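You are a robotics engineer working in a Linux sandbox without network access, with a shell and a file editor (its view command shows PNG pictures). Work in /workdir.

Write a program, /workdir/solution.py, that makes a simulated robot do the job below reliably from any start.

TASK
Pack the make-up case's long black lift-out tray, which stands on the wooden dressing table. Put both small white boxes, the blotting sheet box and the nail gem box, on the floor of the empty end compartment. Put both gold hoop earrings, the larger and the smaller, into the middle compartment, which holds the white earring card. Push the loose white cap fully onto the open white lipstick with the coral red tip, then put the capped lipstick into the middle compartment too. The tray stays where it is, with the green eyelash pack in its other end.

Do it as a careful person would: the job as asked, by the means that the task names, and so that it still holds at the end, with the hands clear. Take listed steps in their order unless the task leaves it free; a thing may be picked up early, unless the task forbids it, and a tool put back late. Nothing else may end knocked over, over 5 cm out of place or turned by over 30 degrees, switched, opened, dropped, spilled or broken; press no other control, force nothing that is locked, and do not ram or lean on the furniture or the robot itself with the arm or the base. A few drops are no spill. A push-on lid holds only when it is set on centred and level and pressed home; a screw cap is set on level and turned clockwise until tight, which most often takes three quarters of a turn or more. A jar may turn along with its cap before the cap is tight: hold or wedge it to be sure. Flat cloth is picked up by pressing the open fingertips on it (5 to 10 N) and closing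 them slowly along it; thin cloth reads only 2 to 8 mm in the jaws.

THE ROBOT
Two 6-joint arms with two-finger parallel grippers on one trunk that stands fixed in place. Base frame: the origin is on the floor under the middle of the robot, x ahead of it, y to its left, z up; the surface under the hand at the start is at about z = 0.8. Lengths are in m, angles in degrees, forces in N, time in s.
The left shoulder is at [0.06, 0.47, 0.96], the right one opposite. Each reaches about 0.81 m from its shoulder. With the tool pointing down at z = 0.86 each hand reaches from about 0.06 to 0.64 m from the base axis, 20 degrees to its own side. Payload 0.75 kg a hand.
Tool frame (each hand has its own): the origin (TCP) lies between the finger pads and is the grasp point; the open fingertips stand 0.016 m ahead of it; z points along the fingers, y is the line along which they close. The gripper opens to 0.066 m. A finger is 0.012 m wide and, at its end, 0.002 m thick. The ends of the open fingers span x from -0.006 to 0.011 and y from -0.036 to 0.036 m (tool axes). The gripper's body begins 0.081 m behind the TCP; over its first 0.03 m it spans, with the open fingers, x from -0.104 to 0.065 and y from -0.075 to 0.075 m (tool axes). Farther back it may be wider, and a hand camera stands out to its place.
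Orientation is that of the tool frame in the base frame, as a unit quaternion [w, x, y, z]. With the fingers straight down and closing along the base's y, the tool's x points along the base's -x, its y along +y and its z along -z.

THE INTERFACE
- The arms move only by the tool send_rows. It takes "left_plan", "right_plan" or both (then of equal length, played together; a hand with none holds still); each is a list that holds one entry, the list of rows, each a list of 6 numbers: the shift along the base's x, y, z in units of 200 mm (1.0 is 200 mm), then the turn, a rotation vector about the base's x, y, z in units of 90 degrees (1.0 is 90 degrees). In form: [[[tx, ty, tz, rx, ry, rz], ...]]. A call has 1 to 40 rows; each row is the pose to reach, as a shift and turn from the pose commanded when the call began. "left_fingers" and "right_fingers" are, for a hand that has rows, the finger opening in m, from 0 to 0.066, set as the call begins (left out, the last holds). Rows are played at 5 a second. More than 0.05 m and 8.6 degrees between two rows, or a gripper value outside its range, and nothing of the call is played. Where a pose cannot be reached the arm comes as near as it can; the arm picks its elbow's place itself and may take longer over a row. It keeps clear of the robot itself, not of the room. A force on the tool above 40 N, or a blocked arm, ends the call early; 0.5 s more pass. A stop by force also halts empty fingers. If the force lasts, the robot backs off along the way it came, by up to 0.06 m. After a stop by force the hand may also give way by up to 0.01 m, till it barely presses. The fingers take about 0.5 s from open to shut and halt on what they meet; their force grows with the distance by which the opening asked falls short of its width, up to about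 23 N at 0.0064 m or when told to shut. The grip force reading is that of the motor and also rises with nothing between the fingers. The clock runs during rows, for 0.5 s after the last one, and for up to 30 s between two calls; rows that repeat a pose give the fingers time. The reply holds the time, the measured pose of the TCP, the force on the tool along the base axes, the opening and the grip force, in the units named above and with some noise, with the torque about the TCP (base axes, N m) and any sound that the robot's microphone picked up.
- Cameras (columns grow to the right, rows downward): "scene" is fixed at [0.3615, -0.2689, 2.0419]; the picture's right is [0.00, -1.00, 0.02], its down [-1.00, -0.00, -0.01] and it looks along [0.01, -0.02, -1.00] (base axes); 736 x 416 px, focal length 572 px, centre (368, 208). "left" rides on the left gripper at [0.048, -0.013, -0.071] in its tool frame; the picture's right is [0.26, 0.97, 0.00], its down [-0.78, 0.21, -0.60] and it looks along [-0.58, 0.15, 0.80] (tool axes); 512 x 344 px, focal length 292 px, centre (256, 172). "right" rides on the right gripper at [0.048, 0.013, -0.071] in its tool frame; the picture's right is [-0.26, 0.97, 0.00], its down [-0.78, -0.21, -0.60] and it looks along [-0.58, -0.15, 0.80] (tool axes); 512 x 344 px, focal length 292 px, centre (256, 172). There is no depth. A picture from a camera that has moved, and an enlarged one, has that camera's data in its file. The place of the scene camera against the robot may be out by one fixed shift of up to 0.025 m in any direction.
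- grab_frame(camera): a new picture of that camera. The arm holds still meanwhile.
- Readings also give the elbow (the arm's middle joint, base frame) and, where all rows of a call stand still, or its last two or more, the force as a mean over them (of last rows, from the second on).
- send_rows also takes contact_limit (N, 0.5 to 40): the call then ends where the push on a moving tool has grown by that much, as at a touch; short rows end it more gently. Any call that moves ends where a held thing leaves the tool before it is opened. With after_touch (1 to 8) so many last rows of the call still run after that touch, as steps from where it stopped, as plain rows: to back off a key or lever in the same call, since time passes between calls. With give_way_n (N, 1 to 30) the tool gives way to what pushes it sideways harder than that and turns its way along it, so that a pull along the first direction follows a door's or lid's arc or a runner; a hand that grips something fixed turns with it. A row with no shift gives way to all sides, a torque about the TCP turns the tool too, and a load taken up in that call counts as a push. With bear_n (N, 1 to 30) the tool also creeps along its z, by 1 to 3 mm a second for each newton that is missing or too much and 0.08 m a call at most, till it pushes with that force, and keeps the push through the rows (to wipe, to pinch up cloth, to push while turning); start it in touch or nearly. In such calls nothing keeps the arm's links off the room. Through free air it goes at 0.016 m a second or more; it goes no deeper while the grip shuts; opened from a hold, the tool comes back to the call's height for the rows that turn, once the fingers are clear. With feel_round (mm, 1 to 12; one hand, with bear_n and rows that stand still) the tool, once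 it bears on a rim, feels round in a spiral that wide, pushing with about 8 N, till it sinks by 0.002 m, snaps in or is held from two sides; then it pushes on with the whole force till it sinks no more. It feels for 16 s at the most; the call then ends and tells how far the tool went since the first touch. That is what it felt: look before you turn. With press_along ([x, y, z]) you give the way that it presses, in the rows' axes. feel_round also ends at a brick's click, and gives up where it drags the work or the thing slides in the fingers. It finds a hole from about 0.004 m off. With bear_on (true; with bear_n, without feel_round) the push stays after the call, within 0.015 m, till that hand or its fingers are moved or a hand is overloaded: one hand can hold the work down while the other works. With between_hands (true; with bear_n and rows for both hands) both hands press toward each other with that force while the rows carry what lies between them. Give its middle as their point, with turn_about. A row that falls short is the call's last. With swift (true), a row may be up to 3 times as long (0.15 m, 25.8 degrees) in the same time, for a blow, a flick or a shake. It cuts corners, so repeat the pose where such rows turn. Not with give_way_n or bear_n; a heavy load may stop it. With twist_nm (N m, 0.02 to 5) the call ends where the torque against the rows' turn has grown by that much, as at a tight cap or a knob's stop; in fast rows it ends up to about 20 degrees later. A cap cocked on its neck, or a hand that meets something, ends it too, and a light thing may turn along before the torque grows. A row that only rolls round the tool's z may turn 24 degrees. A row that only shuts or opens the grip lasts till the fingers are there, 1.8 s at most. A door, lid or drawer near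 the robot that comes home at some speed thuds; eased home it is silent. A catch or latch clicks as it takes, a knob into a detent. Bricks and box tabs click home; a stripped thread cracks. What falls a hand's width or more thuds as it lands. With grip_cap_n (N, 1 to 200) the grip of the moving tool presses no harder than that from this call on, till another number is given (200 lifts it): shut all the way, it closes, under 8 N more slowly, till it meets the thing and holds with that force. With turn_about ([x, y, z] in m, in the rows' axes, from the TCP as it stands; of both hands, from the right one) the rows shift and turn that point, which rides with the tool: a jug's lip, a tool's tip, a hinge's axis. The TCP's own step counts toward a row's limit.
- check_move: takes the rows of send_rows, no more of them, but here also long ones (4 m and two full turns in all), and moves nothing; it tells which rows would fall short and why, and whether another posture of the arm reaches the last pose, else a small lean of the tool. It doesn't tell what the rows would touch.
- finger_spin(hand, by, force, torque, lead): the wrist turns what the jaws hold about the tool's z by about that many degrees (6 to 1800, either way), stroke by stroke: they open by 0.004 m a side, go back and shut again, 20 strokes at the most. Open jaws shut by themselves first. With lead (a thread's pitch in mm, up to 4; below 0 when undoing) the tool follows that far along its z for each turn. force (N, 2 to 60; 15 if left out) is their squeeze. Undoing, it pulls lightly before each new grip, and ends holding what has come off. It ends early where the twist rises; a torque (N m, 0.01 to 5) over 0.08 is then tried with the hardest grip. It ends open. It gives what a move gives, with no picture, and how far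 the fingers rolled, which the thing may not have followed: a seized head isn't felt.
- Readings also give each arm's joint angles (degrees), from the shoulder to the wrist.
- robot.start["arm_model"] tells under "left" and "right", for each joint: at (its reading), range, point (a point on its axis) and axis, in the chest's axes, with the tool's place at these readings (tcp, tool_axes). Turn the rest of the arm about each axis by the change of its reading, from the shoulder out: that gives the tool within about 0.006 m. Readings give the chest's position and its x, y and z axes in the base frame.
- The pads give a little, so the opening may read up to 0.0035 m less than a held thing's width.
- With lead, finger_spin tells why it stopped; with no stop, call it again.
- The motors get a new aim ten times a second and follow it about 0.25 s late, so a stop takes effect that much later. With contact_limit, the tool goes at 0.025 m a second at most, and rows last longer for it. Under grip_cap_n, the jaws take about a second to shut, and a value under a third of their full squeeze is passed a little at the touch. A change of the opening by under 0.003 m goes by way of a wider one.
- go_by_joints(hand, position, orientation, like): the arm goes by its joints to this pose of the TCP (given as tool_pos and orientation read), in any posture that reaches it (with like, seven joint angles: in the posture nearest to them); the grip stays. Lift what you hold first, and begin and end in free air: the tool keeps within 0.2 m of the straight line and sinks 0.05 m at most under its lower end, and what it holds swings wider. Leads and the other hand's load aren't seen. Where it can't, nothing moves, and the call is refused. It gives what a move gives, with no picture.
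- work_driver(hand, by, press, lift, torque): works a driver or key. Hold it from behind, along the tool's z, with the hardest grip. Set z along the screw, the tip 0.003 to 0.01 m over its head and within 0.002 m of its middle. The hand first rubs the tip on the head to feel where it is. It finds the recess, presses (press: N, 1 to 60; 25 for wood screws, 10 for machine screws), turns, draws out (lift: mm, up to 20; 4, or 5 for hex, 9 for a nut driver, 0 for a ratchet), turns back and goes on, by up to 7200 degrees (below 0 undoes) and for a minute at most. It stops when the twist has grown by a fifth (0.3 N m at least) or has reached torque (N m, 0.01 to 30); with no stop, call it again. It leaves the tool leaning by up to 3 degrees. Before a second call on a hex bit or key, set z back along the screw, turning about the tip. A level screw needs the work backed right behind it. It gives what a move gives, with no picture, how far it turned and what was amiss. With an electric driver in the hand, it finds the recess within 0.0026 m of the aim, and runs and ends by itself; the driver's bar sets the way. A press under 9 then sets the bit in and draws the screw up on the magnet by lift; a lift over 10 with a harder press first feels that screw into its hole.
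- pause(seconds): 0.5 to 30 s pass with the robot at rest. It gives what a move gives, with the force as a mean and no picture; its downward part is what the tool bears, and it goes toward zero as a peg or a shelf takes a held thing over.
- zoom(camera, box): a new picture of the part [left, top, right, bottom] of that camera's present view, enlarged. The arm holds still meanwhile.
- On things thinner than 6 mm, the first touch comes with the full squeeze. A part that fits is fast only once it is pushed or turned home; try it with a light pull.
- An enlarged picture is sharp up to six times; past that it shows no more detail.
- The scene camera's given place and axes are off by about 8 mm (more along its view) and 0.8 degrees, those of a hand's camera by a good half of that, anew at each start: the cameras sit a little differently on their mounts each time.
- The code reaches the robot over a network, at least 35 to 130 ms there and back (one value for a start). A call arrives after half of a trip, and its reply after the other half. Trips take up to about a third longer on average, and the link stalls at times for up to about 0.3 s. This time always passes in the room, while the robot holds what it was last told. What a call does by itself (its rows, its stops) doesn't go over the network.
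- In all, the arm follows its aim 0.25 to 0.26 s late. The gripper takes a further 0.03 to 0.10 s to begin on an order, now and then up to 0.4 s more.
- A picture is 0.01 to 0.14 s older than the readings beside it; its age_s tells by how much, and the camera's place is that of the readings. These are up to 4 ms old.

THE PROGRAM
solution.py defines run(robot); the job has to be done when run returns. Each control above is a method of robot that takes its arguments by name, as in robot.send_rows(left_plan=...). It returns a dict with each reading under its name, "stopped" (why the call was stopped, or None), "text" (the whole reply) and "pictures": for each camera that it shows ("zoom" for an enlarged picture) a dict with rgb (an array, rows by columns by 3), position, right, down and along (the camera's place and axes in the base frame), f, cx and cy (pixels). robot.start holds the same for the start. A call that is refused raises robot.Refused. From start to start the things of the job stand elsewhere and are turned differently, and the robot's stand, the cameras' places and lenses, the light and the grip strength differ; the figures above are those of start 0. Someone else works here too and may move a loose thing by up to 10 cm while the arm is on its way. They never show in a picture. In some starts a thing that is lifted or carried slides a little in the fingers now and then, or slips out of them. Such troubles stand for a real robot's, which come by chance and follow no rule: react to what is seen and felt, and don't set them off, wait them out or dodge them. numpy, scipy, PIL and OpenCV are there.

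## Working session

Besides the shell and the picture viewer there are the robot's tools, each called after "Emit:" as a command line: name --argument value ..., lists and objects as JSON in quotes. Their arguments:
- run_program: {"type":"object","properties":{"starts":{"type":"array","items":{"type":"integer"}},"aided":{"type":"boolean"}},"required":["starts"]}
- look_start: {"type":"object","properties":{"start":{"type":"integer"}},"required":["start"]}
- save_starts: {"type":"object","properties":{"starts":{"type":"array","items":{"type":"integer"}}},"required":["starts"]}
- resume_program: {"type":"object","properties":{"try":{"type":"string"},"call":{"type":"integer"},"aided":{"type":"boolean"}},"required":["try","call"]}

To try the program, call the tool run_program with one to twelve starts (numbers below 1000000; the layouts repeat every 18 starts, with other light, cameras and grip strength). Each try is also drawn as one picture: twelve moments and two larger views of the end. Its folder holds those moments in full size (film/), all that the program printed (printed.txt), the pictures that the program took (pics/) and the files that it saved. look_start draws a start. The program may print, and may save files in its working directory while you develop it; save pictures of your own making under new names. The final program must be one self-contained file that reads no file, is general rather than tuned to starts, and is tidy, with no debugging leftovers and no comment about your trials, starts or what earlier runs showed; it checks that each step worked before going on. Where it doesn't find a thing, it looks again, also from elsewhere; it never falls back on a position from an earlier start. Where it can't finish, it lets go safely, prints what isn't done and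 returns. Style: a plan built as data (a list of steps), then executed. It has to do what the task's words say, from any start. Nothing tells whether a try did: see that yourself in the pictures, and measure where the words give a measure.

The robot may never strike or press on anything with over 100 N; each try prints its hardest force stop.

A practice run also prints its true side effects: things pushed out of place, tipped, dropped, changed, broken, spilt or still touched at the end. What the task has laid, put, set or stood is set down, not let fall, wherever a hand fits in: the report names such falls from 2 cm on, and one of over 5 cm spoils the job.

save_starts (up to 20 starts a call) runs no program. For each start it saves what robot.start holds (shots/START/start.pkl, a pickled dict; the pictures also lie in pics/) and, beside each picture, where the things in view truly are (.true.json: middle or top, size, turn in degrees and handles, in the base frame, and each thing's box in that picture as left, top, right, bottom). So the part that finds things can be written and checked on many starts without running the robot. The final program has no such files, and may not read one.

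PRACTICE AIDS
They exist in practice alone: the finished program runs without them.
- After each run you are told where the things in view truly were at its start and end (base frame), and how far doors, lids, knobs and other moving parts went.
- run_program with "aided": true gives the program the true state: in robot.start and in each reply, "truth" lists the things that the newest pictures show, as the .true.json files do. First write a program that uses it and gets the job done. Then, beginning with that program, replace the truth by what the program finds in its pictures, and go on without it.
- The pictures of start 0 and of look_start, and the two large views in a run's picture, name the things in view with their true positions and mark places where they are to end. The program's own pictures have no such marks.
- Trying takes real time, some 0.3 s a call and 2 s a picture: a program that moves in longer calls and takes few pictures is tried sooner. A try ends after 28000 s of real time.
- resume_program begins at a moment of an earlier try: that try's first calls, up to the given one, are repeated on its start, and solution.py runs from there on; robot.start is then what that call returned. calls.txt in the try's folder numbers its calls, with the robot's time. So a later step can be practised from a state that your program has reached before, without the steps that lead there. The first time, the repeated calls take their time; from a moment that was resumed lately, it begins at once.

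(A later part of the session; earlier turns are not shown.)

```bash
cd /workdir/dev; cat p4_world.py
```

```text
# ----------------------------------------------------------------------------- things

class Thing:
    """A thing on the table. Its part of the estimate is how far it is from its anchor.

    It counts as fallen from when it slips out of a hand till it has been set down in the tray.
    """

    def __init__(self, name, shape, estimate):
        self.name, self.shape, self.estimate = name, shape, estimate
        self.anchor, self.fallen = None, False
        estimate.restart(name, np.zeros(6))

    @property
    def known(self):
        return self.anchor is not None

    def pose(self):
        return self.anchor @ twist(self.estimate[self.name])

    def place(self):
        return place_of(self.pose())

    def block(self, berth=WIDE_BERTH):
        size = self.shape.size
        return Block(self.pose() @ shift(z=size[2] / 2), size, berth)

    def assume(self, pose, doubt, level=True):
        """Take it to be at this pose, give or take a length; if level, its height is sure."""
        self.anchor = pose
        self.estimate.restart(self.name, np.zeros(6))
        self.loosen(doubt, level)

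    def loosen(self, doubt, level=True):
        angle = min(doubt / self.shape.size[0], 0.2)
        free = [True, True, not level, not level, not level, len(self.shape.yaws) > 1]
        self.estimate.loosen(self.name, np.repeat([doubt, angle], 3) * free)

    def observe(self, picture, least=0.55, guess=None):
        """Find it near its place and learn from that. Tells whether it is there."""
        def predict():
            return picture.seen_from(self.pose())

        names, slop, width = (picture.camera, self.name), self.shape.slop, self.shape.size[1]
        to_eye = np.r_[place_of(inverse(predict())), 0, 0, 0] * 2 * slop / width
        noise = np.diag(np.repeat([slop, slop / width], 3) ** 2) + np.outer(to_eye, to_eye)
        spread = np.linalg.cholesky(self.estimate.doubt(predict, names, noise))
        if guess is None:
            sighting = picture.track(self.shape, self.pose(), spread)
        else:
            start = np.linalg.solve(spread, untwist(inverse(self.pose()) @ guess))
            sighting = picture.fit(self.shape, self.pose(), spread, start)
        if sighting.quality > least:
            self.estimate.update(predict, names, noise, picture.seen_from(sighting.pose),
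                                 sighting.covariance)
        return sighting.quality > least

    def adopt(self, picture, sighting, foot):
        """Take it to be what was sighted, wherever it was before."""
        self.assume(upright(sighting.pose, foot), 0.06)
        self.observe(picture, 0.3, sighting.pose)


def tray_walls(tray):
    """The four walls and the two dividers."""
    (length, width), wall = TRAY_OUTER, (TRAY_OUTER[1] - TRAY_INNER[1]) / 2
    walls = [(0, (width - wall) / 2, length, wall), ((length - wall) / 2, 0, wall, width),
             (COMPARTMENT_PITCH / 2, 0, wall, width)]
    return [Block(tray @ shift(side * x, side * y, TRAY_HEIGHT / 2), np.r_[size, TRAY_HEIGHT], TIGHT_BERTH)
            for x, y, *size in walls for side in (1, -1)]


# ----------------------------------------------------------------------------- looking

PLATFORM = Block(shift(-0.05, 0, 0.7), np.array([0.5, 1.2, 0.27]))
CLUTTER = Block(shift(0.6, 0, TABLE), np.array([0.8, 3, 0.156]), (0.004, 0.01))
TABLE_CORNERS = np.array([[0.2, -0.95], [0.74, 0.95]])
SCENE_ERRORS = np.r_[0.015, 0.015, 0.02, np.full(3, 0.8 * DEG)]
LEANS = np.array([-24, -12, 0, 12, 24]) * DEG


def views(place, distances, leans=LEANS):
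    """Poses of a hand whose camera sees a place between the fingers and beyond them."""
    distances = np.asarray(distances)
    return products(shift(*place), YAWS, turn(0, leans[::2]), DOWN @ turn(1, leans),
                    shift(0.4 * distances - 0.008, 0, -distances))


class Workplace:
    """What is known of the table, and the looking that keeps it up to date."""

    def __init__(self, robot):
        self.robot, self.estimate = robot, Filter()
        self.estimate.restart("scene", SCENE_ERRORS)
        self.arms = [Arm(robot, side, self.estimate) for side in ("left", "right")]
        self.tray = Thing("tray", TRAY_SHAPE, self.estimate)
        self.card = Thing("earring card", CARD_SHAPE, self.estimate)
        self.things = {name: Thing(name, shape, self.estimate) for name, shape in [
            ("first box", BOX_SHAPE), ("second box", BOX_SHAPE), ("first hoop", HOOP_SHAPE),
            ("second hoop", HOOP_SHAPE), ("cap", CAP_SHAPE), ("lipstick", LIPSTICK_SHAPE)]}
        self.overview, self.tiles, self.case = None, [], None
        self.parked, self.surveyed = set(), False

    @property
    def ready_arms(self):
        return [arm for arm in self.arms if arm.calibrated]

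    def case_block(self):
        return Block(self.case, CASE, (0.01, 0.035))

    def furniture(self):
        """The robot's platform, the case, and the bottles and lamps at the back on either side."""
        if self.case is None:
            return [PLATFORM]
        return [PLATFORM, self.case_block()] + [
            Block(self.case @ shift(0.1, side * 0.82, -CASE[2] / 2), np.array([0.4, 0.8, 0.4]))
            for side in (1, -1)]

    def obstacles(self, *but):
        """All that a hand has to keep clear of near the table, but for these things."""
        things = [thing for thing in self.things.values()
                  if thing.known and thing not in but and thing.shape.size[2] > 0.01]
        return (self.furniture() + tray_walls(self.tray.pose())
                + [thing.block(TIGHT_BERTH if thing.shape is BOX_SHAPE else WIDE_BERTH) for thing in things])

    def travel(self, arm, pose):
        """Move an arm above the things on the table, with the other one out of the way."""
        for other in self.arms:
            if other is not arm:
                self.park(other)
        self.parked.discard(arm)
        self.surveyed = False
        arm.travel(pose, self.furniture() + [CLUTTER])

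    def park(self, arm):
        if arm not in self.parked:
            if self.case is None and arm.pose()[0, 3] > 0.25:
                arm.slide(shift(0.25 - arm.pose()[0, 3]) @ arm.pose(), 1.0)
            side = np.sign(arm.chain.shoulder[1])
            arm.travel(shift(0.085, side * 0.2, 1.03) @ turn(2, -side * 60 * DEG) @ DOWN,
                       self.furniture() + [CLUTTER])
            self.parked.add(arm)

    def scene_picture(self, box=None):
        data = shot(self.robot, "scene", box)
        return Picture("scene", data, lambda: camera_pose(data) @ twist(self.estimate["scene"]))

    def hand_picture(self, arm, data, q=None, past_load=True):
        """A hand's picture in which the fingers, their load and what is hidden are ignored."""
        q = arm.q if q is None else q
        picture = Picture(arm.side, data, lambda: arm.pose(q) @ arm.mount(),
                          0.002 if arm.calibrated else 0.015)
        for side in (1, -1):
            picture.hide(arm.pose(q), finger_body(arm.opening, side, [0, 0.06]))
        if arm.held and past_load:
            picture.hide(arm.pose(q) @ arm.hold, arm.held.shape.vertices)
        if self.case is not None:
            picture.blocks.append(self.case_block())
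        if self.tray.known:
            picture.blocks += tray_walls(self.tray.pose() @ shift(z=-TRIM_HEIGHT / 2))
        return picture

    def look(self, arm, closely_at=None):
        """A new picture of a hand; enlarged round a place, if one is given."""
        box = None
        if closely_at is not None:
            view = self.hand_picture(arm, arm.first_picture)
            middle = view.pixels(transform(inverse(view.locate()), np.array([closely_at])))[0]
            corner = np.clip(middle - view.size / 4, 0, view.size / 2)
            box = np.r_[corner, corner + view.size / 2]
        return self.hand_picture(arm, shot(self.robot, arm.side, box))

    def view_costs(self, arm, poses, points, shun=()):
        """How poorly each pose suits for seeing the points afresh."""
        costs = strain(arm.chain, poses, OPEN, self.furniture() + [CLUTTER])
        usable = np.isfinite(costs)
        if usable.any():
            q, view = arm.chain.joints(poses[usable]), self.hand_picture(arm, arm.first_picture)
            hidden = 1 - view.shows(points, poses[usable] @ arm.mount()).mean(1)
            novelty = np.min([norm((q - other) * [1.5, 1.5, 1.5, 1, 1, 0.4]) for other in shun]
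                             or [0], 0)
            way = np.abs(q - arm.q).max(1)
            costs[usable] = 0.4 * costs[usable] + 6 * hidden + 0.2 * way - novelty
        return costs

    def go_and_see(self, arms, poses, points, shun=()):
        """Bring the best of these hands to its best pose for seeing the points. Gives its arm."""
        costs = np.array([self.view_costs(arm, poses, points, shun) for arm in arms])
        which, best = np.unravel_index(costs.argmin(), costs.shape)
        if np.isinf(costs[which, best]):
            raise Trouble("no hand can get there to look")
        self.travel(arms[which], poses[best])
        return arms[which]

    def top_views(self, compartment, distances):
        """Poses of a hand above a compartment, and the points round its floor."""
        middle = self.tray.pose() @ shift(compartment)
        aside = shift(*grid([-0.03, 0, 0.03], [-0.03, 0, 0.03]))
        return (products(middle, aside, views(np.zeros(3), distances)),
                transform(middle, rectangle(COMPARTMENT * 0.95, FLOOR_LEVEL, 2)))

    def survey(self):
        """Take the scene camera's pictures with the arms out of the way."""
        if not self.surveyed:
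            for arm in self.arms:
                self.park(arm)
            self.overview = self.scene_picture()
            size = self.overview.size
            self.tiles = [self.scene_picture(np.r_[corner, corner + size * 9 / 16])
                          for corner in np.stack(grid([0, 7 / 16], [0, 7 / 16]), -1) * size]
            self.surveyed = True
            self.place_case()

    def place_case(self):
        self.case, covered = self.overview.find_case()
        if covered < 0.2:
            self.surveyed = False
            raise Trouble("the make-up case, which the arms must avoid, can't be made out")
        for picture in [self.overview] + self.tiles:
            picture.blocks = [self.case_block()]

    def find_tray(self):
        """Find the tray, and which way round it stands."""
        self.survey()
        picture, shun = self.overview, []
        for y in (0, -0.3, 0.3, -0.5, 0.5, None):
            sightings = picture.find(TRAY_SHAPE, *TABLE_CORNERS)
            if sightings and sightings[0].quality > 0.55:
                break
            if y is None:
                raise Trouble("the tray can't be found")
            place = np.array([0.36, y, TABLE])
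            picture = self.look(self.go_and_see(self.arms, views(place, [0.25]), place[None]))
        sighting = sightings[0]
        ends = sighting.pose @ turn(2, [0, np.pi])
        floor = np.stack(grid(COMPARTMENT_PITCH + np.linspace(-0.035, 0.035, 8),
                              np.linspace(-0.055, 0.055, 12), [0.02]), -1)
        greens = picture.tint_at(-PINK, transform(ends, floor))
        greens = np.nan_to_num(greens, nan=np.nanmedian(greens) + 0.3)
        sighting.pose = ends[greens.mean(1).argmax()]
        self.tray.adopt(picture, sighting, TABLE)

    def calibrate(self, arm):
        """Learn an arm's errors from the earring card and from its own fingers.

        Where the pictures don't agree, all that they taught is forgotten and it begins anew.
        """
        estimate, shun = self.estimate, []
        for _ in range(2):
            before = estimate.state.copy(), estimate.covariance.copy(), self.card.anchor
            shots = self.study_card(arm, shun)
            arm.calibrated = bool(shots) and self.study_fingers(arm, [data for data, _ in shots])
            if arm.calibrated:
                for data, q in shots:
                    self.tray.observe(self.hand_picture(arm, data, q), 0.65)
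                self.place_case()
                return
            estimate.state, estimate.covariance, self.card.anchor = before
        raise Trouble(f"the {arm.side} arm can't be calibrated")

    def study_card(self, arm, shun):
        """See the card from all sides. Gives the pictures with their postures, if they agree."""
        shots, seen = [], 0
        while seen < 8:
            if len(shots) - seen > 3:
                return []
            poses, points = self.top_views(MIDDLE, [0.2])
            if seen:
                poses = views(self.card.place(), [0.12, 0.17])
                points = transform(self.card.pose(), rectangle(CARD * 1.2, 0.002, 2))
            self.go_and_see([arm], poses, points, shun)
            shun.append(arm.q)
            shots.append((shot(self.robot, arm.side), arm.q))
            picture = self.hand_picture(arm, *shots[-1])
            if self.card.known:
                seen += self.card.observe(picture, 0.75)
                continue
            picture.blocks, middle = [], self.tray.place()[:2]
            found = picture.find(CARD_SHAPE, middle - 0.09, middle + 0.09, FLOOR)
            if found and found[0].quality > 0.9:
                self.card.adopt(picture, found[0], FLOOR)
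                seen += 1
        return shots

    def study_fingers(self, arm, shots):
        """Fit the fingers to the brightest of many pictures, in which only they stay dark."""
        def predict():
            return inverse(arm.mount())

        brightest = np.max([data["rgb"] for data in shots + [arm.first_picture]], 0)
        picture = Picture(arm.side, dict(shots[0], rgb=brightest), arm.mount)
        noise = np.diag(np.repeat([0.0001, 0.1 * DEG], 3) ** 2)
        spread = np.linalg.cholesky(self.estimate.doubt(predict, [arm.side], noise))
        best = max((picture.track(fingers_shape(arm.opening), np.eye(4), widening * spread)
                    for widening in (1, 1.5, 2, 3)), key=lambda sighting: sighting.quality)
        if best.quality > 0.8:
            self.estimate.update(predict, [arm.side], noise, picture.seen_from(best.pose),
                                 best.covariance)
        return best.quality > 0.8

    def ground(self, place):
        """The height of the table or of the tray's floor at a place."""
        inside = self.tray.block().distance(np.r_[place[:2], FLOOR]) < 0
        return FLOOR if inside else TABLE

    def twins(self, thing):
        """The other things of its shape whose places are sure."""
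        return [other for other in self.things.values() if other is not thing
                and other.shape is thing.shape and other.known and not other.fallen]

    def vacant(self, thing, places):
        """Whether its twin isn't at each place."""
        return nearest(places, [twin.place()[None] for twin in self.twins(thing)]) > 0.008

    def plausible(self, thing, place):
        """Whether a thing can stand at a place, where neither its twin nor the card is seen."""
        clearance = min(wall.distance(place) for wall in tray_walls(self.tray.pose()))
        left_there = thing.known and norm(thing.place() - place) < 0.05
        on_card = thing.shape is not HOOP_SHAPE and self.card.block().distance(place) < 0.005
        return (clearance > thing.shape.size[1] / 2 - 0.008 and (left_there or not on_card)
                and self.vacant(thing, place[None])[0])

    def sightings(self, thing, picture, low, high, foot=TABLE):
        """What may be the thing in a picture, between two corners."""
        return [sighting for sighting in picture.find(thing.shape, low, high, foot)
                if self.plausible(thing, np.r_[sighting.pose[:2, 3], FLOOR])]

    def spot(self, thing, picture, place, reach, least=0.6):
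        """The best sighting of a thing round a place, the nearer the better, or None."""
        found = [sighting for span in (0.015, reach) for sighting in self.sightings(
            thing, picture, place[:2] - span, place[:2] + span, self.ground(place))]
        return max((sighting for sighting in found if sighting.quality > least), default=None,
                   key=lambda sighting: sighting.quality - 3 * norm(place_of(sighting.pose) - place))

    def leads(self, thing):
        """Places where a thing may be: where the scene camera suggests, then all round."""
        if thing.known or not self.tiles:
            self.survey()
        tried = []
        found = [one for tile in self.tiles for one in self.sightings(thing, tile, *TABLE_CORNERS)]
        for sighting in sorted(found, key=lambda one: -one.quality):
            place = np.r_[sighting.pose[:2, 3], TABLE]
            if sighting.quality > 0.35 and len(tried) < 4 and all(norm(place - p) > 0.04 for p in tried):
                tried.append(place)
                yield place
        cells = np.stack(grid(*(np.arange(*ends, 0.03) for ends in TABLE_CORNERS.T), [TABLE]), -1)
        away = norm(cells - (thing.place() if thing.known else self.tray.place()))
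        cells = cells[np.argsort(away - 0.5 * ~self.overview.shows(cells)[0])]
        reach = np.min([norm(cells - arm.chain.shoulder) for arm in self.ready_arms], 0)
        free = np.min([block.distance(cells) for block in self.furniture()], 0)
        cells = cells[(reach < 0.7) & (free > 0.03)]
        for _ in range(16):
            if len(cells):
                yield cells[0]
                cells = cells[norm(cells - cells[0]) > 0.11]

    def look_anew(self, place, shun, distances=(0.12, 0.16)):
        """A picture of a place from a posture unlike the shunned ones, which it then joins."""
        arm = self.go_and_see(self.ready_arms, views(place, distances),
                              place + circle(0.04, 0.01, 8), shun)
        shun.append(arm.q)
        return self.look(arm)

    def search_at(self, thing, places):
        """Look till a thing is seen standing where a lead or a first look put it."""
        shun = []
        for place in places:
            with suppress(Trouble):
                for _ in range(2):
                    picture = self.look_anew(place, shun)
                    if not (sighting := self.spot(thing, picture, place, 0.14)):
                        break
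                    expected, place = place, place_of(sighting.pose)
                    if norm(place[:2] - expected[:2]) < 0.025:
                        thing.adopt(picture, sighting, self.ground(place))
                        return True
        return False

    def search_level(self, thing):
        return thing.known and self.search_at(thing, [thing.place()] * 2)

    def search_tumbled(self, thing):
        """Look from more and more sides for a thing that may lie tilted or on top of another."""
        if not thing.known or thing.shape not in (BOX_SHAPE, HOOP_SHAPE):
            return False
        place, shun, pictures = np.r_[thing.place()[:2], TABLE + 0.02], [], []
        with suppress(Trouble):
            for count in (3, 2, 2):
                pictures += [self.look_anew(place, shun, [0.16]) for _ in range(count)]
                pose = find_tumbled(pictures, thing.shape, place, lambda at: self.vacant(thing, at))
                spread = np.diag(np.repeat([0.002, 0.05], 3))
                clear = [picture for picture in pictures
                         if picture.fit(thing.shape, pose, spread).quality > 0.75]
                if len(clear) >= 2:
                    thing.assume(pose, 0.003, level=False)
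                    return any([thing.observe(picture, guess=pose) for picture in clear])
        return False

    def search(self, thing):
        """Find a thing with the hands' cameras, first where it was and then everywhere."""
        ways = [self.search_level, self.search_tumbled][::-1 if thing.fallen else 1]
        if not (any(way(thing) for way in ways) or self.search_at(thing, self.leads(thing))):
            raise Trouble(f"the {thing.name} can't be found")
```

```bash
cd /workdir/dev; sed -n 1,330p p5_job.py
```

```text
# ----------------------------------------------------------------------------- handling

@dataclass
class Grasp:
    """How a thing is taken: the hand's poses on it, and the turns that leave it the same.

    The openings are those to come down over it, to hold it and to let it go. The hand looks
    a last time from its hover above the grip, and aims deeper than the grip to touch the table.
    """
    grips: np.ndarray
    spins: np.ndarray
    opening: float
    width: float
    release: float
    hover: float
    deeper: float = 0.0
    squeeze: float = FULL_SQUEEZE

    @property
    def ajar(self):
        return (self.width + self.release) / 2


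TILTS = np.arange(-35, 36, 5) * DEG
FROM_ABOVE = DOWN @ turn(1, TILTS)
ON_THE_TIPS = shift(z=0.005 * np.abs(np.sin(TILTS))) @ FROM_ABOVE
GRASPS = {
    BOX_SHAPE: Grasp(shift(z=0.009) @ FROM_ABOVE, turn(2, [0, np.pi]), OPEN, BOX[1], 0.054, 0.04,
                     squeeze=CARTON_SQUEEZE),
    HOOP_SHAPE: Grasp(products(shift(y=[HOOP_RADIUS, -HOOP_RADIUS]), ON_THE_TIPS), YAWS,
                      0.022, 0.0, 0.014, 0.03, deeper=0.004),
    CAP_SHAPE: Grasp(shift(z=0.024) @ FROM_ABOVE, YAWS, 0.045, 2 * CAP_RADIUS, 0.045, 0.04),
    CAPPED_SHAPE: Grasp(shift(z=0.036) @ FROM_ABOVE, YAWS, 0.045, 2 * CAP_RADIUS, 0.04, 0.055),
}
LIFT = 0.095
SLIDES = np.diag([0.003, 0.0004, 0.003, 1 * DEG, 5 * DEG, 1 * DEG])


class Hands(Workplace):
    """Picking things up and setting them down. Goals are poses relative to a thing, their site."""

    def __init__(self, robot):
        super().__init__(robot)
        self.origin, self.tried = None, []

    def holder(self, thing):
        return next((arm for arm in self.arms if arm.held is thing), None)

    def expect(self, thing, arm, least=0.5):
        """Make sure that a thing is where it was, and learn its place better."""
        middle = thing.place() + [0, 0, thing.shape.size[2] / 2]
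        if not thing.observe(self.look(arm, middle if thing.shape.size[0] < 0.03 else None), least):
            raise Trouble(f"the {thing.name} isn't seen where it was")

    def twin_gaps(self, thing, hands):
        return nearest(place_of(hands), [transform(twin.pose(), twin.shape.vertices)
                                         for twin in self.twins(thing)])

    def qualms(self, thing, hands):
        """What speaks against each grip: it lies low, was tried before or may catch more."""
        places = place_of(hands)
        qualms = (places[:, 2].max() - places[:, 2]) / 0.02
        for hand in self.tried:
            qualms += 2 * (norm(difference(hand, hands) / np.repeat([0.015, 25 * DEG], 3)) < 1)
        card_edge = transform(self.card.pose(), rectangle(CARD, 0, 12))
        for gaps in (self.twin_gaps(thing, hands), nearest(places, [card_edge])):
            qualms += (np.maximum(0.017 - gaps, 0) / 0.005) ** 2
        return qualms

    def choose(self, thing, site, goals, penalties=0.0):
        """The best arm, spin and grip for bringing a thing to one of the goals, or None."""
        grasp, blocks = GRASPS[thing.shape], self.obstacles(thing, site)
        takes = products(shift(z=grasp.deeper) @ thing.pose(), grasp.spins, grasp.grips)
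        leaves, qualms, costs = products(site.pose(), goals, grasp.grips), self.qualms(thing, takes), []
        for arm in self.ready_arms:
            taking = strain(arm.chain, takes, grasp.opening, blocks, LIFT) + qualms
            leaving = strain(arm.chain, leaves, grasp.ajar, blocks, LIFT).reshape(len(goals), -1)
            costs.append(taking.reshape(len(grasp.spins), -1) + (leaving.T + penalties).min(1))
        if np.isinf(np.min(costs)):
            return None
        which, spin, grip = np.unravel_index(np.argmin(costs), np.shape(costs))
        return self.ready_arms[which], grasp.spins[spin], grasp.grips[grip]

    def pick_up(self, thing, choice):
        """Take a thing as chosen and lift it above the others. Gives the arm."""
        if choice is None:
            raise Trouble(f"no hand can take the {thing.name} to its place")
        (arm, spin, grip), grasp = choice, GRASPS[thing.shape]

        def at(height):
            return shift(z=height) @ thing.pose() @ spin @ grip

        self.travel(arm, at(LIFT))
        thing.observe(self.look(arm))
        self.tried.append(at(0))
        leeway = 2 * self.twin_gaps(thing, at(0)[None])[0] - 0.008
        arm.set_fingers(min(grasp.opening, max(grasp.width + 0.011, leeway)))
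        arm.slide(at(grasp.hover))
        self.expect(thing, arm)
        if arm.lower(at(-grasp.deeper)) > 0.005 + grasp.deeper:
            raise Trouble(f"the fingers met something on the way down to the {thing.name}")
        arm.set_fingers(0, grasp.squeeze)
        self.origin = arm.pose()
        miss = untwist(inverse(arm.pose()) @ at(0)) * [1, 0, 1, 0, 1, 0]
        arm.held, arm.hold = thing, twist(miss) @ inverse(grip)
        if abs(arm.opening - grasp.width) > 0.005:
            self.let_go(arm)
            raise Trouble(f"the fingers missed the {thing.name}")
        arm.rise(LIFT)
        self.check_hold(arm)
        return arm

    def holds(self, arm):
        return arm.opening > max(GRASPS[arm.held.shape].width - 0.007, 0.001)

    def check_hold(self, arm):
        """Make sure that the hand still has its thing."""
        if not self.holds(arm):
            raise Trouble(f"the {arm.held.name} isn't in the hand")

    def see_held(self, arm):
        """The likeliest pose of the hand, were its thing still where it was in the fingers."""
        picture = self.hand_picture(arm, shot(self.robot, arm.side), past_load=False)
        shape = arm.held.shape.held_at(arm.hold)
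        guesses = np.r_[np.zeros((1, 6)), 1.5 * picture.random.standard_normal((40, 6))]
        fits = [picture.fit(shape, arm.pose(), SLIDES, guess) for guess in guesses]
        return max(fits, key=lambda fit: fit.quality - 0.01 * fit.surprise**2)

    def note_slide(self, arm):
        """Learn how a thing has slid in the fingers."""
        self.check_hold(arm)
        sighting = self.see_held(arm)
        if sighting.quality < 0.45:
            raise Trouble(f"the {arm.held.name} isn't in the hand as it was")
        arm.hold = inverse(arm.pose()) @ sighting.pose @ arm.hold

    def best_goal(self, arm, site, goals, penalties=0.0):
        """The goal that suits the hand best, as it holds its thing now."""
        costs = penalties + strain(arm.chain, site.pose() @ goals @ inverse(arm.hold),
                                   GRASPS[arm.held.shape].ajar, self.obstacles(arm.held, site), LIFT)
        if np.isinf(costs.min()):
            raise Trouble(f"the hand can't bring the {arm.held.name} to its place")
        return goals[np.argmin(costs + 0.15 * np.abs(arm.chain.joints(
            site.pose() @ goals @ inverse(arm.hold)) - arm.q).max(1))]

    def put_in_tray(self, thing, goals, penalties=0.0):
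        """Bring a thing to the best of these goals in the tray."""
        arm = self.holder(thing) or self.pick_up(thing, self.choose(thing, self.tray, goals, penalties))
        goal = self.best_goal(arm, self.tray, goals, penalties)

        def at(height):
            return shift(z=height) @ self.tray.pose() @ goal @ inverse(arm.hold)

        self.travel(arm, at(LIFT))
        self.check_hold(arm)
        arm.slide(at(TRAY_HEIGHT + 0.008))
        arm.settle(at(TRAY_HEIGHT + 0.008), 0.0015)
        height_left = arm.lower(at(-0.001))
        self.check_hold(arm)
        if height_left > 0.016:
            raise Trouble(f"the {thing.name} met something on the way into the tray")
        thing.fallen = False
        self.let_go(arm)
        self.tray.loosen(0.0005)

    def let_go(self, arm):
        """Open the fingers, note where their thing was left, and draw the hand up."""
        thing = arm.held
        arm.set_fingers(GRASPS[thing.shape].release)
        self.note_loss(arm)
        arm.rise(LIFT)
        arm.set_fingers(OPEN)

    def note_loss(self, arm):
        pose = arm.pose() @ arm.hold
        arm.held.assume(upright(pose, self.ground(place_of(pose))), 0.004)
        arm.held = None

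    def recover(self):
        """Put back what a hand holds, and bring both hands up and open."""
        for arm in self.arms:
            if arm.held and not self.holds(arm):
                arm.held.fallen = True
                self.note_loss(arm)
            height = TABLE + LIFT - (arm.pose() @ arm.hold if arm.held else arm.pose())[2, 3]
            if height > 0.01:
                arm.rise(height)
            if arm.held:
                self.travel(arm, shift(z=LIFT) @ self.origin)
                arm.slide(shift(z=0.07) @ self.origin)
                arm.lower(self.origin)
                self.let_go(arm)
            elif arm.opening < OPEN - 0.004:
                arm.set_fingers(OPEN)

    def withdraw(self):
        """Set down what is still held, wherever that is, and take the arms away."""
        for arm in self.arms:
            with suppress(Trouble):
                if arm.held:
                    arm.lower(shift(z=TABLE - (arm.pose() @ arm.hold)[2, 3]) @ arm.pose())
            with suppress(Trouble):
                if arm.held:
                    self.let_go(arm)
                self.park(arm)


# ----------------------------------------------------------------------------- the job

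BOTH_WAYS = turn(2, [0, np.pi])
PRESSES = (12, 20, 28)    # N
REST = 0.058              # from the tray's long axis to the middle of a hoop that rests on the rim
HOOP_DEPTH = 0.011        # how far up the fingers a hoop is taken there
SLACK_GRIP = 0.008        # the opening meanwhile


class Job(Hands):
    """The steps of the job, and what has to be seen after each."""

    def get_ready(self):
        """Find the tray, calibrate the arms that reach into it, and note where the things stand."""
        self.find_tray()
        hands = products(self.tray.pose() @ shift([END, MIDDLE], 0, 0.02), YAWS, FROM_ABOVE)
        costs = {arm: strain(arm.chain, hands, 0.0, self.furniture(), LIFT).min() for arm in self.arms}
        for arm in 2 * sorted(self.arms, key=costs.get):
            if costs[arm] < 4 and not arm.calibrated:
                with suppress(Trouble):
                    self.calibrate(arm)
        if not self.ready_arms:
            raise Trouble("no arm could be calibrated")
        for thing in self.things.values():
            with suppress(Trouble):
                self.search(thing)

    def in_tray(self, thing):
        """A thing's pose relative to the tray."""
        return inverse(self.tray.pose()) @ thing.pose()

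    def back_side(self):
        return np.sign(self.tray.pose()[0, 1])

    def lies_in(self, thing, compartment):
        if not thing.known or thing.fallen or self.holder(thing):
            return False
        corners = transform(self.in_tray(thing), thing.shape.vertices)[:, :2] - [compartment, 0]
        return bool(np.all(np.abs(corners) < COMPARTMENT / 2 + 0.006))

    def askew(self, box):
        """The angle between a box's long side and the tray's."""
        return np.arcsin(abs(self.in_tray(box)[1, 0]))

    def measure(self, compartment):
        """Learn the tray's place afresh from straight above a compartment."""
        self.tray.loosen(0.003)
        shun = []
        for _ in range(4):
            arm = self.go_and_see(self.ready_arms, *self.top_views(compartment, [0.17]), shun)
            shun.append(arm.q)
            if self.tray.observe(self.look(arm), 0.45):
                return
        raise Trouble("the tray isn't seen where it was")

    def put_box(self, box, across):
        """Put a box lengthwise into the end compartment, by way of the middle one if need be."""
        goals = shift(END, across, FLOOR_LEVEL) @ BOTH_WAYS
        if self.choose(box, self.tray, goals) is None and not self.lies_in(box, MIDDLE):
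            goals = products(shift(*grid([-0.006, 0.006], [-0.01, 0.01], [FLOOR_LEVEL])), BOTH_WAYS)
        self.put_in_tray(box, goals)

    def put_first_box(self, box):
        self.measure(END)
        self.put_box(box, self.back_side() * 0.012)

    def first_box_is_in(self, box):
        return self.both_boxes_are_in() or self.lies_in(box, END) and self.askew(box) < 25 * DEG

    def push_box_aside(self, box):
        """Push a box against the nearer side of the tray with the shut fingers."""
        if not self.first_box_is_in(box):
            raise Trouble(f"the {box.name} no longer lies in the end compartment")
        self.measure(END)
        along, across = place_of(self.in_tray(box))[:2]
        side, height = np.sign(across), 0.008
        reach = BOX[1] / 2 + FINGER_END + FINGER_TAPER * (BOX[2] - height)
        start = across - side * (reach + 0.007 + 0.02 * self.askew(box))
        end = side * (COMPARTMENT[1] / 2 - BOX[1] / 2 - reach)
        hands = products(shift(along, start, FLOOR_LEVEL + height), BOTH_WAYS, FROM_ABOVE)
        costs = np.array([strain(arm.chain, self.tray.pose() @ hands, 0.0, self.obstacles(box), LIFT)
                          for arm in self.ready_arms])
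        if np.isinf(costs.min()):
            raise Trouble(f"the fingers don't fit behind the {box.name}")
        which, best = np.unravel_index(costs.argmin(), costs.shape)
        arm = self.ready_arms[which]

        def at(way, height=0.0):
            return self.tray.pose() @ shift(0, way, height) @ hands[best]

        self.travel(arm, at(0, LIFT))
        arm.set_fingers(0)
        arm.slide(at(0, TRAY_HEIGHT))
        self.expect(box, arm, 0.4)
        if arm.lower(at(0)) > 0.006:
            raise Trouble(f"the fingers met something behind the {box.name}")
        arm.slide(at(end - start), 0.1)
        arm.slide(at(end - start - side * 0.006), 0.3)
        box.assume(self.tray.pose() @ shift(along, end + side * reach, FLOOR_LEVEL), 0.004)
        self.tray.loosen(0.001)
        arm.rise(LIFT)
        arm.set_fingers(OPEN)

    def box_is_aside(self, box):
        gap = (COMPARTMENT[1] - BOX[1]) / 2 - abs(self.in_tray(box)[1, 3])
        aside = self.lies_in(box, END) and gap < 0.003 and self.askew(box) < 6 * DEG
        return aside or self.both_boxes_are_in()

    def put_second_box(self, box):
        """Put it where one finger is as far from the first box as the other is from the rim."""
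        across = self.in_tray(self.things["first box"])[1, 3]
        inner = abs(across) - BOX[1] / 2 - FINGER_TAPER * BOX[2]
        outer = -COMPARTMENT[1] / 2 + FINGER_TAPER * (TRAY_HEIGHT - FLOOR_LEVEL)
        self.put_box(box, np.sign(across) * (inner + outer) / 2)

    def both_boxes_are_in(self, _=None):
        return all(self.lies_in(self.things[name], END) for name in ("first box", "second box"))

    def card_side(self):
        return np.sign(self.in_tray(self.card)[1, 3])
```

```bash
cd /workdir/dev; sed -n 331,530p p5_job.py; cat hook.py hook2.py
```

```text
    def hoops_in_tray(self):
        return [place_of(self.in_tray(thing))[:2] for thing in self.things.values()
                if thing.shape is HOOP_SHAPE and self.lies_in(thing, MIDDLE)]

    def way_to_rest(self, arm):
        """Three poses of a hand that bring its hoop to where a divider meets the back wall.

        As far as the case leaves room, the way leads behind the tray and not over it.
        """
        tray, blocks = self.tray.pose(), self.obstacles(arm.held)
        start = np.clip((inverse(tray) @ arm.pose() @ arm.hold)[0, 3], -0.21, 0.21)
        end, aside, yaw = grid([-1, 1], [-0.008, 0, 0.008], np.arange(36) * 10 * DEG)
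        divider = end * COMPARTMENT_PITCH / 2 + aside
        costs, ways = 50 * np.abs(divider - start) + 150 * np.abs(aside), []
        for along, acrosses, height in [(start, np.linspace(0, 0.09, 7), LIFT),
                                        (divider, np.linspace(REST, 0.09, 3), LIFT),
                                        (divider, np.array([REST]), TRAY_HEIGHT - HOOP_DEPTH)]:
            acrosses = acrosses[:, None]
            hands = (tray @ shift(along, self.back_side() * acrosses, height) @ turn(2, yaw)
                     @ inverse(arm.hold))
            strains = [strain(arm.chain, row, SLACK_GRIP, blocks) for row in hands] - 70 * acrosses
            ways.append(hands[strains.argmin(0), np.arange(len(yaw))])
            costs += strains.min(0)
        costs += 0.4 * np.abs(arm.chain.joints(ways[-1]) - arm.q).max(1)
        for wall in tray_walls(tray):
            costs[wall.distance(place_of(ways[-1])) < 0.011] = np.inf
        return [hands[costs.argmin()] for hands in ways] if np.isfinite(costs.min()) else None

    def take_deeper(self, arm):
        """Rest a hoop on the tray's rim and take it again, farther up the fingers.

        On the table only their very ends get at its wire, and these lose it at the least slide.
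        """
        if (way := self.way_to_rest(arm)) is None:
            return 0.0
        *above, deep = way
        for pose in above:
            self.travel(arm, pose)
        arm.slide(shift(z=HOOP_DEPTH + 0.008) @ deep)
        arm.settle(shift(z=HOOP_DEPTH + 0.008) @ deep, 0.002)
        arm.lower(shift(z=HOOP_DEPTH) @ deep)
        self.check_hold(arm)
        arm.set_fingers(SLACK_GRIP)
        arm.lower(deep)
        arm.set_fingers(0)
        arm.hold = arm.hold @ shift(z=HOOP_DEPTH)
        arm.rise(HOOP_DEPTH + LIFT - TRAY_HEIGHT)
        self.check_hold(arm)
        return HOOP_DEPTH

    def put_hoop(self, hoop):
        """Lay it on the card's side of the middle compartment, not quite on the other hoop."""
        places = shift(*grid([-0.012, 0.012], [-0.024, 0, 0.024], [FLOOR_LEVEL + 0.003]))
        goals = products(places, YAWS)
        penalties = 1 - self.card_side() * goals[:, 1, 3] / 0.024
        for other in self.hoops_in_tray():
            penalties += 5 * (norm(goals[:, :2, 3] - other) < 0.018)
        depth = self.take_deeper(self.pick_up(hoop, self.choose(hoop, self.tray, goals, penalties)))
        self.put_in_tray(hoop, shift(z=depth) @ goals, penalties)

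    def is_in_the_middle(self, thing):
        return self.lies_in(thing, MIDDLE)

    def put_cap_on(self, lipstick):
        """Lower the cap over the lipstick, press it home and see that the lipstick comes up with it."""
        cap, seats = self.things["cap"], shift(z=BASE_HEIGHT) @ YAWS
        self.search(cap)
        arm = self.pick_up(cap, self.choose(cap, lipstick, seats))
        seat = self.best_goal(arm, lipstick, seats)

        def at(height):
            return shift(z=height - BASE_HEIGHT) @ lipstick.pose() @ seat @ inverse(arm.hold)

        def lipstick_stands_there():
            poses = products(shift(*circle(0.034, 0, 16).T), at(LIFT + np.array([0.002, 0.015])))
            points, shun = transform(lipstick.pose(), lipstick.shape.vertices[len(BASE):]), []
            for _ in range(2):
                shun.append(self.go_and_see([arm], poses, points, shun).q)
                if lipstick.observe(self.look(arm, lipstick.place() + [0, 0, 0.04]), 0.5):
                    return True
            return False

        def cap_goes_down():
            if not lipstick_stands_there():
                raise Trouble("the lipstick isn't seen where it was")
            self.note_slide(arm)
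            arm.slide(at(LIFT), 0.3)
            arm.lower(at(BULLET_TOP + 0.008))
            self.note_slide(arm)
            arm.settle(at(BULLET_TOP + 0.008), 0.0007)
            arm.sounds = ""
            if (height_left := arm.lower(at(BASE_HEIGHT - 0.001))) > 0.008:
                arm.rise(LIFT - BASE_HEIGHT - height_left)
                lipstick.loosen(0.003)
            return height_left <= 0.008

        if not any(cap_goes_down() for _ in range(3)):
            raise Trouble("the cap doesn't go down over the lipstick")
        for force in PRESSES:
            arm.press(force)
            if "snap" in arm.sounds:
                break
        else:
            raise Trouble("the cap doesn't snap on")
        arm.rise(LIFT - BASE_HEIGHT)
        if lipstick_stands_there():
            raise Trouble("the cap doesn't hold on the lipstick")
        self.origin = at(BASE_HEIGHT)
        cap.anchor, lipstick.shape = None, CAPPED_SHAPE
        arm.held, arm.hold = lipstick, arm.hold @ shift(z=-BASE_HEIGHT)

    def is_capped(self, lipstick):
        return lipstick.shape is CAPPED_SHAPE

    def put_lipstick(self, lipstick):
        """Stand it on the bare floor of the middle compartment, clear of the card and the hoops."""
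        places = shift(*grid([-0.024, 0, 0.024], [-0.038, -0.028, 0.028, 0.038], [FLOOR_LEVEL]))
        goals = products(places, YAWS)
        gaps = [self.card.block().distance(place_of(self.tray.pose() @ goals))]
        gaps += [np.abs(norm(goals[:, :2, 3] - hoop) - HOOP_RADIUS) for hoop in self.hoops_in_tray()]
        self.put_in_tray(lipstick, goals, (np.maximum(0.026 - np.min(gaps, 0), 0) / 0.005) ** 2)


@dataclass(eq=False)
class Step:
    """A step is done when its thing is found by eye and passes the check."""
    text: str
    thing: str
    action: callable
    check: callable


PLAN = [
    Step("put the first box into the end compartment", "first box",
         Job.put_first_box, Job.first_box_is_in),
    Step("push the first box aside", "first box", Job.push_box_aside, Job.box_is_aside),
    Step("put the second box into the end compartment", "second box",
         Job.put_second_box, Job.both_boxes_are_in),
    Step("put the first hoop into the middle compartment", "first hoop",
         Job.put_hoop, Job.is_in_the_middle),
    Step("put the second hoop into the middle compartment", "second hoop",
         Job.put_hoop, Job.is_in_the_middle),
    Step("push the cap onto the lipstick", "lipstick", Job.put_cap_on, Job.is_capped),
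    Step("put the capped lipstick into the middle compartment", "lipstick",
         Job.put_lipstick, Job.is_in_the_middle),
]
TRIES = 4
ROUNDS = 14


def carry_out(job, step):
    """Look and act in turn till a step is seen to be done. Tells whether it had to act."""
    thing = job.things[step.thing]
    for tries in range(TRIES + 1):
        if not job.holder(thing):
            job.search(thing)
        if step.check(job, thing):
            return tries > 0
        if tries < TRIES:
            step.action(job, thing)
    raise Trouble("it isn't seen to be done")


def execute(job, plan):
    """Go through the plan till a whole round finds nothing to do. Gives the steps that are left."""
    troubles = Counter()
    for _ in range(ROUNDS):
        left, acted = list(plan), False
        try:
            job.recover()
            while left:
                acted |= carry_out(job, left[0])
                left.pop(0)
        except Trouble as trouble:
            print(f"While trying to {left[0].text}: {trouble}.")
            troubles[left[0]] += 1
        if not (left or acted) or left and troubles[left[0]] > TRIES:
            break
    return left


def run(robot):
    job, left = Job(robot), PLAN
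    try:
        job.get_ready()
        left = execute(job, PLAN)
        job.recover()
    except Trouble as trouble:
        print(f"Stopped: {trouble}.")
    job.withdraw()
    print("Not done: " + "; ".join(step.text for step in left) if left else "The tray is packed.")


import pickle, time, os
class Proxy:
    def __init__(s,robot):
        s.r=robot; s.start=robot.start; s.Refused=robot.Refused; s.log=[('start',{},robot.start)]; s.T={}; s.t=0; s.n=0; s.note(robot.start)
    def note(s,r):
        s.t=r.get('time',s.t)
        for t in r.get('truth',[]): s.T[t['name'] if t['name']!='hoop earring' else 'hoop%d'%round(t['size'][0]*1000)]=t
    def __getattr__(s,n):
        def f(**k):
            r=getattr(s.r,n)(**k); s.n+=1; s.note(r)
            if 'pictures' in r and r['pictures']:
                s.log.append((n,k,dict(r,pictures={c:dict(d,rgb=cv2.imencode('.jpg',d['rgb'][...,::-1],[1,97])[1]) for c,d in r['pictures'].items()})))
            else: s.log.append((n,k,r))
            if r['stopped']: dbg('STOP',r['stopped'])
            for l in r.get('text','').split('\n'):
                if 'sound' in l.lower() or 'heard' in l.lower() or 'click' in l.lower(): dbg('SOUND',l)
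            return r
        return f
PX=None
def dbg(*a):
    with open('debug.txt','a') as f: print('[%d %.0f]'%(PX.n,PX.t),*a,file=f)
def mm(v): return (np.array(v)*1e3).round(1)
def overlay(pic,shape,pose,name):
    im=pic.rgb.clip(0,255).astype('u1')[...,::-1].copy(); im[pic.hidden>0,0]=120
    for u in pic.pixels(transform(pic.seen_from(pose),pic.outline(shape,pose)[0])):
        if abs(u).max()<5000: cv2.circle(im,(int(u[0]*16),int(u[1]*16)),8,(0,255,0),-1,cv2.LINE_AA,4)
    cv2.putText(im,name,(3,14),0,.5,(0,255,255),1); cv2.imwrite('ov_%04d_%s.jpg'%(PX.n,name.split(' q')[0].replace(' ','_')),im)
_fit=Picture.fit
def fit(s,*a,**k):
    r=_fit(s,*a,**k); Picture.last=r; return r
Picture.fit=fit
_obs=Thing.observe
def observe(s,pic,least=0.55,guess=None):
    b=pic.seen_from(s.pose()); r=_obs(s,pic,least,guess); g=Picture.last
    dbg('  obs',pic.camera,s.name,'OK' if r else 'NO','%.2f/%.2f'%(g.matched,g.in_view),'moved',mm(place_of(inverse(b)@pic.seen_from(s.pose()))),'at',mm(s.place()))
    if s.name not in('tray','earring card') or not r: overlay(pic,s.shape,s.pose() if r else g.pose,'%s q%.2f'%(s.name,g.quality))
    return r
Thing.observe=observe
def traced(cls,*names):
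    for n in names:
        def w(s,*a,_f=getattr(cls,n),_n=n,**k):
            dbg(_n,*[getattr(x,'name',getattr(x,'side',x if isinstance(x,str) else '')) for x in a])
            try: return _f(s,*a,**k)
            except Trouble as e: dbg('TROUBLE in',_n,e); raise
        setattr(cls,n,w)
traced(Workplace,'survey','find_tray','calibrate','search','search_tumbled')
def hooked(main):
    def run(robot):
        global PX
        PX=robot=Proxy(robot); np.set_printoptions(precision=2,suppress=True,linewidth=170); t0=time.process_time()
        try: main(robot)
        finally: pickle.dump(robot.log,open('log.pkl','wb')); dbg('cpu',time.process_time()-t0)
    return run

TN={'first box':['blotting sheet box','nail gem box'],'second box':['blotting sheet box','nail gem box'],'first hoop':['hoop60','hoop62'],'second hoop':['hoop60','hoop62'],'cap':['lipstick cap'],'lipstick':['lipstick'],'tray':['lift-out tray'],'earring card':['earring card']}
def truth_of(name,place):
    c=[PX.T[n] for n in TN[name] if n in PX.T]
    return min(c,key=lambda t: norm(np.array(t['centre'][:2])-place[:2])) if c else None
def tdiff(name,pose,h=0):
    p=transform(pose,np.array([[0,0,h]]))[0]; t=truth_of(name,p)
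    return '' if t is None else 'err %s tyaw %.0f yaw %.0f ttilt %s'%(mm(p-t['centre']),t.get('yaw',0),yaw_of(pose)/DEG,t.get('tilt'))
def observe(s,pic,least=0.55,guess=None):
    b=pic.seen_from(s.pose()); r=_obs(s,pic,least,guess); g=Picture.last
    dbg('  obs',pic.camera,s.name,'OK' if r else 'NO','%.2f/%.2f'%(g.matched,g.in_view),'moved',mm(place_of(inverse(b)@pic.seen_from(s.pose()))),'at',mm(s.place()),tdiff(s.name,s.pose(),s.shape.size[2]/2),'lean %.0f'%(lean_of(s.pose())/DEG))
    if s.name!='earring card' or not r: overlay(pic,s.shape,s.pose() if r else g.pose,'%s q%.2f'%(s.name,g.quality))
    return r
Thing.observe=observe
def wrap(cls,name,after):
    f=getattr(cls,name)
    def w(s,*a,**k):
        r=f(s,*a,**k); after(s,r,*a,**k); return r
    setattr(cls,name,w)
def missed(tag):
    def f(arm,r,pose,*a,**k): d=difference(pose,arm.pose()); dbg('   ',tag,mm(d[:3]),(d[3:]/DEG).round(1),'z',mm(arm.pose()[2,3]),'F',arm.reply[arm.side+'_contact_force'])
    return f
wrap(Arm,'lower',missed('lower')); wrap(Arm,'settle',missed('settle'))
wrap(Arm,'set_fingers',lambda a,r,o,*q: dbg('    fingers',o,'->',a.opening,a.reply[a.side+'_finger_force'],'z',mm(a.pose()[2,3])))
wrap(Arm,'press',lambda a,r,f: dbg('    press',f,mm(place_of(a.pose())),'F',a.reply[a.side+'_contact_force']))
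wrap(Hands,'choose',lambda s,r,t,*a: dbg('  choose',t.name,r and (r[0].side,'lean %.0f'%(lean_of(r[2])/DEG),r[0].chain.joints(t.pose()@r[1]@r[2])/DEG)))
wrap(Job,'lies_in',lambda s,r,t,c: t.known and dbg('  in',t.name,r,mm(place_of(s.in_tray(t))),'%.1f'%(yaw_of(s.in_tray(t))/DEG)))
wrap(Workplace,'hand_picture',lambda s,r,*a,**k: setattr(Picture,'latest',r))
wrap(Workplace,'sightings',lambda s,r,t,p,lo,hi,*a: hi[0]-lo[0]>.04 and dbg('  sightings',t.name,p.camera,[('%.2f/%.2f'%(g.matched,g.in_view),*mm(place_of(g.pose)).round().tolist()) for g in r[:3]]))
def report_held(s,arm,r,tag):
    pic=Picture.latest; sh=arm.held.shape.held_at(arm.hold); h=inverse(arm.pose())@r.pose@arm.hold; d=untwist(h@inverse(arm.hold)); t=truth_of(arm.held.name,place_of(arm.pose()))
    dbg('  '+tag,arm.held.name,'%.2f/%.2f'%(r.matched,r.in_view),'slid',mm(d[:3]),(d[3:]/DEG).round(1),'open',arm.opening,'| nominal',tdiff(arm.held.name,arm.pose()@arm.hold,arm.held.shape.size[2]/2),'tilt',t and t['tilt'],'vs %.0f'%(lean_of(arm.pose()@arm.hold)/DEG))
    overlay(pic,sh,r.pose,'held q%.2f'%r.quality)
_sh=Hands.see_held
def see_held(s,arm):
    r=_sh(s,arm); report_held(s,arm,r,'held'); return r
Hands.see_held=see_held
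_ch=Hands.check_hold
def check_hold(s,arm):
    t=truth_of(arm.held.name,place_of(arm.pose())); dbg('  hold',arm.held.name,arm.opening,tdiff(arm.held.name,arm.pose()@arm.hold,arm.held.shape.size[2]/2),'tilt',t and t['tilt'],'vs %.0f'%(lean_of(arm.pose()@arm.hold)/DEG))
    _ch(s,arm)
Hands.check_hold=check_hold
_slide=Arm.slide
def slide(s,pose,pace=.5):
    r=_slide(s,pose,pace); PX.log[-1][1]['miss']=difference(pose,s.pose()); return r
Arm.slide=slide
traced(Hands,'pick_up','put_in_tray','recover','let_go'); traced(Job,'measure')
_co=carry_out
def carry_out(job,step):
    dbg('=== STEP',step.text); r=_co(job,step); dbg('=== done'); return r
_print=print
def print(*a,**k):
    _print(*a,**k)
    if 'file' not in k: dbg('PRINT',*a)
run=hooked(run)
_look=Workplace.hand_picture
def hand_picture(s,arm,data,q=None,**k):
    p=_look(s,arm,data,q,**k)
    if data is not arm.first_picture and q is None:
        PX.log[-1][1]['meta']=dict(cam=p.locate(),hand=arm.pose(),opening=arm.opening,hold=arm.hold,held=arm.held and arm.held.name,things={t.name:t.pose() for t in [s.tray,s.card,*s.things.values()] if t.known},case=s.case,truth=dict(PX.T))
    return p
Workplace.hand_picture=hand_picture

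_sf=Workplace.study_fingers
def study_fingers(s,arm,shots):
    r=_sf(s,arm,shots); dbg('  fingers',arm.side,r,'%.2f'%Picture.last.quality,mm(s.estimate[arm.side][13:16])); return r
Workplace.study_fingers=study_fingers

def ring_truth(job,arm,tag):
    t=truth_of(arm.held.name,place_of(arm.pose())); tr=PX.T.get('lift-out tray')
    if not (t and tr): return
    T=shift(*tr['centre'][:2],TABLE)@turn(2,yaw_of(job.tray.pose()))
    dbg('   RING',tag,'in tray',mm(transform(inverse(T),np.array([t['centre']]))[0]),'tilt',t['tilt'],'tips',mm(place_of(inverse(job.tray.pose())@arm.pose())),'open',arm.opening)
JOB=[]
wrap(Workplace,'__init__',lambda s,r,*a: JOB.append(s))
wrap(Job,'way_to_rest',lambda s,r,arm: dbg('  way',r and [mm(place_of(inverse(s.tray.pose())@h@arm.hold)) for h in r]))
_sf2=Arm.set_fingers
def sf2(a,*x):
    if a.held and 'hoop' in a.held.name: ring_truth(JOB[0],a,'before')
    _sf2(a,*x)
    if a.held and 'hoop' in a.held.name: ring_truth(JOB[0],a,'fingers %s'%(x,))
Arm.set_fingers=sf2
```

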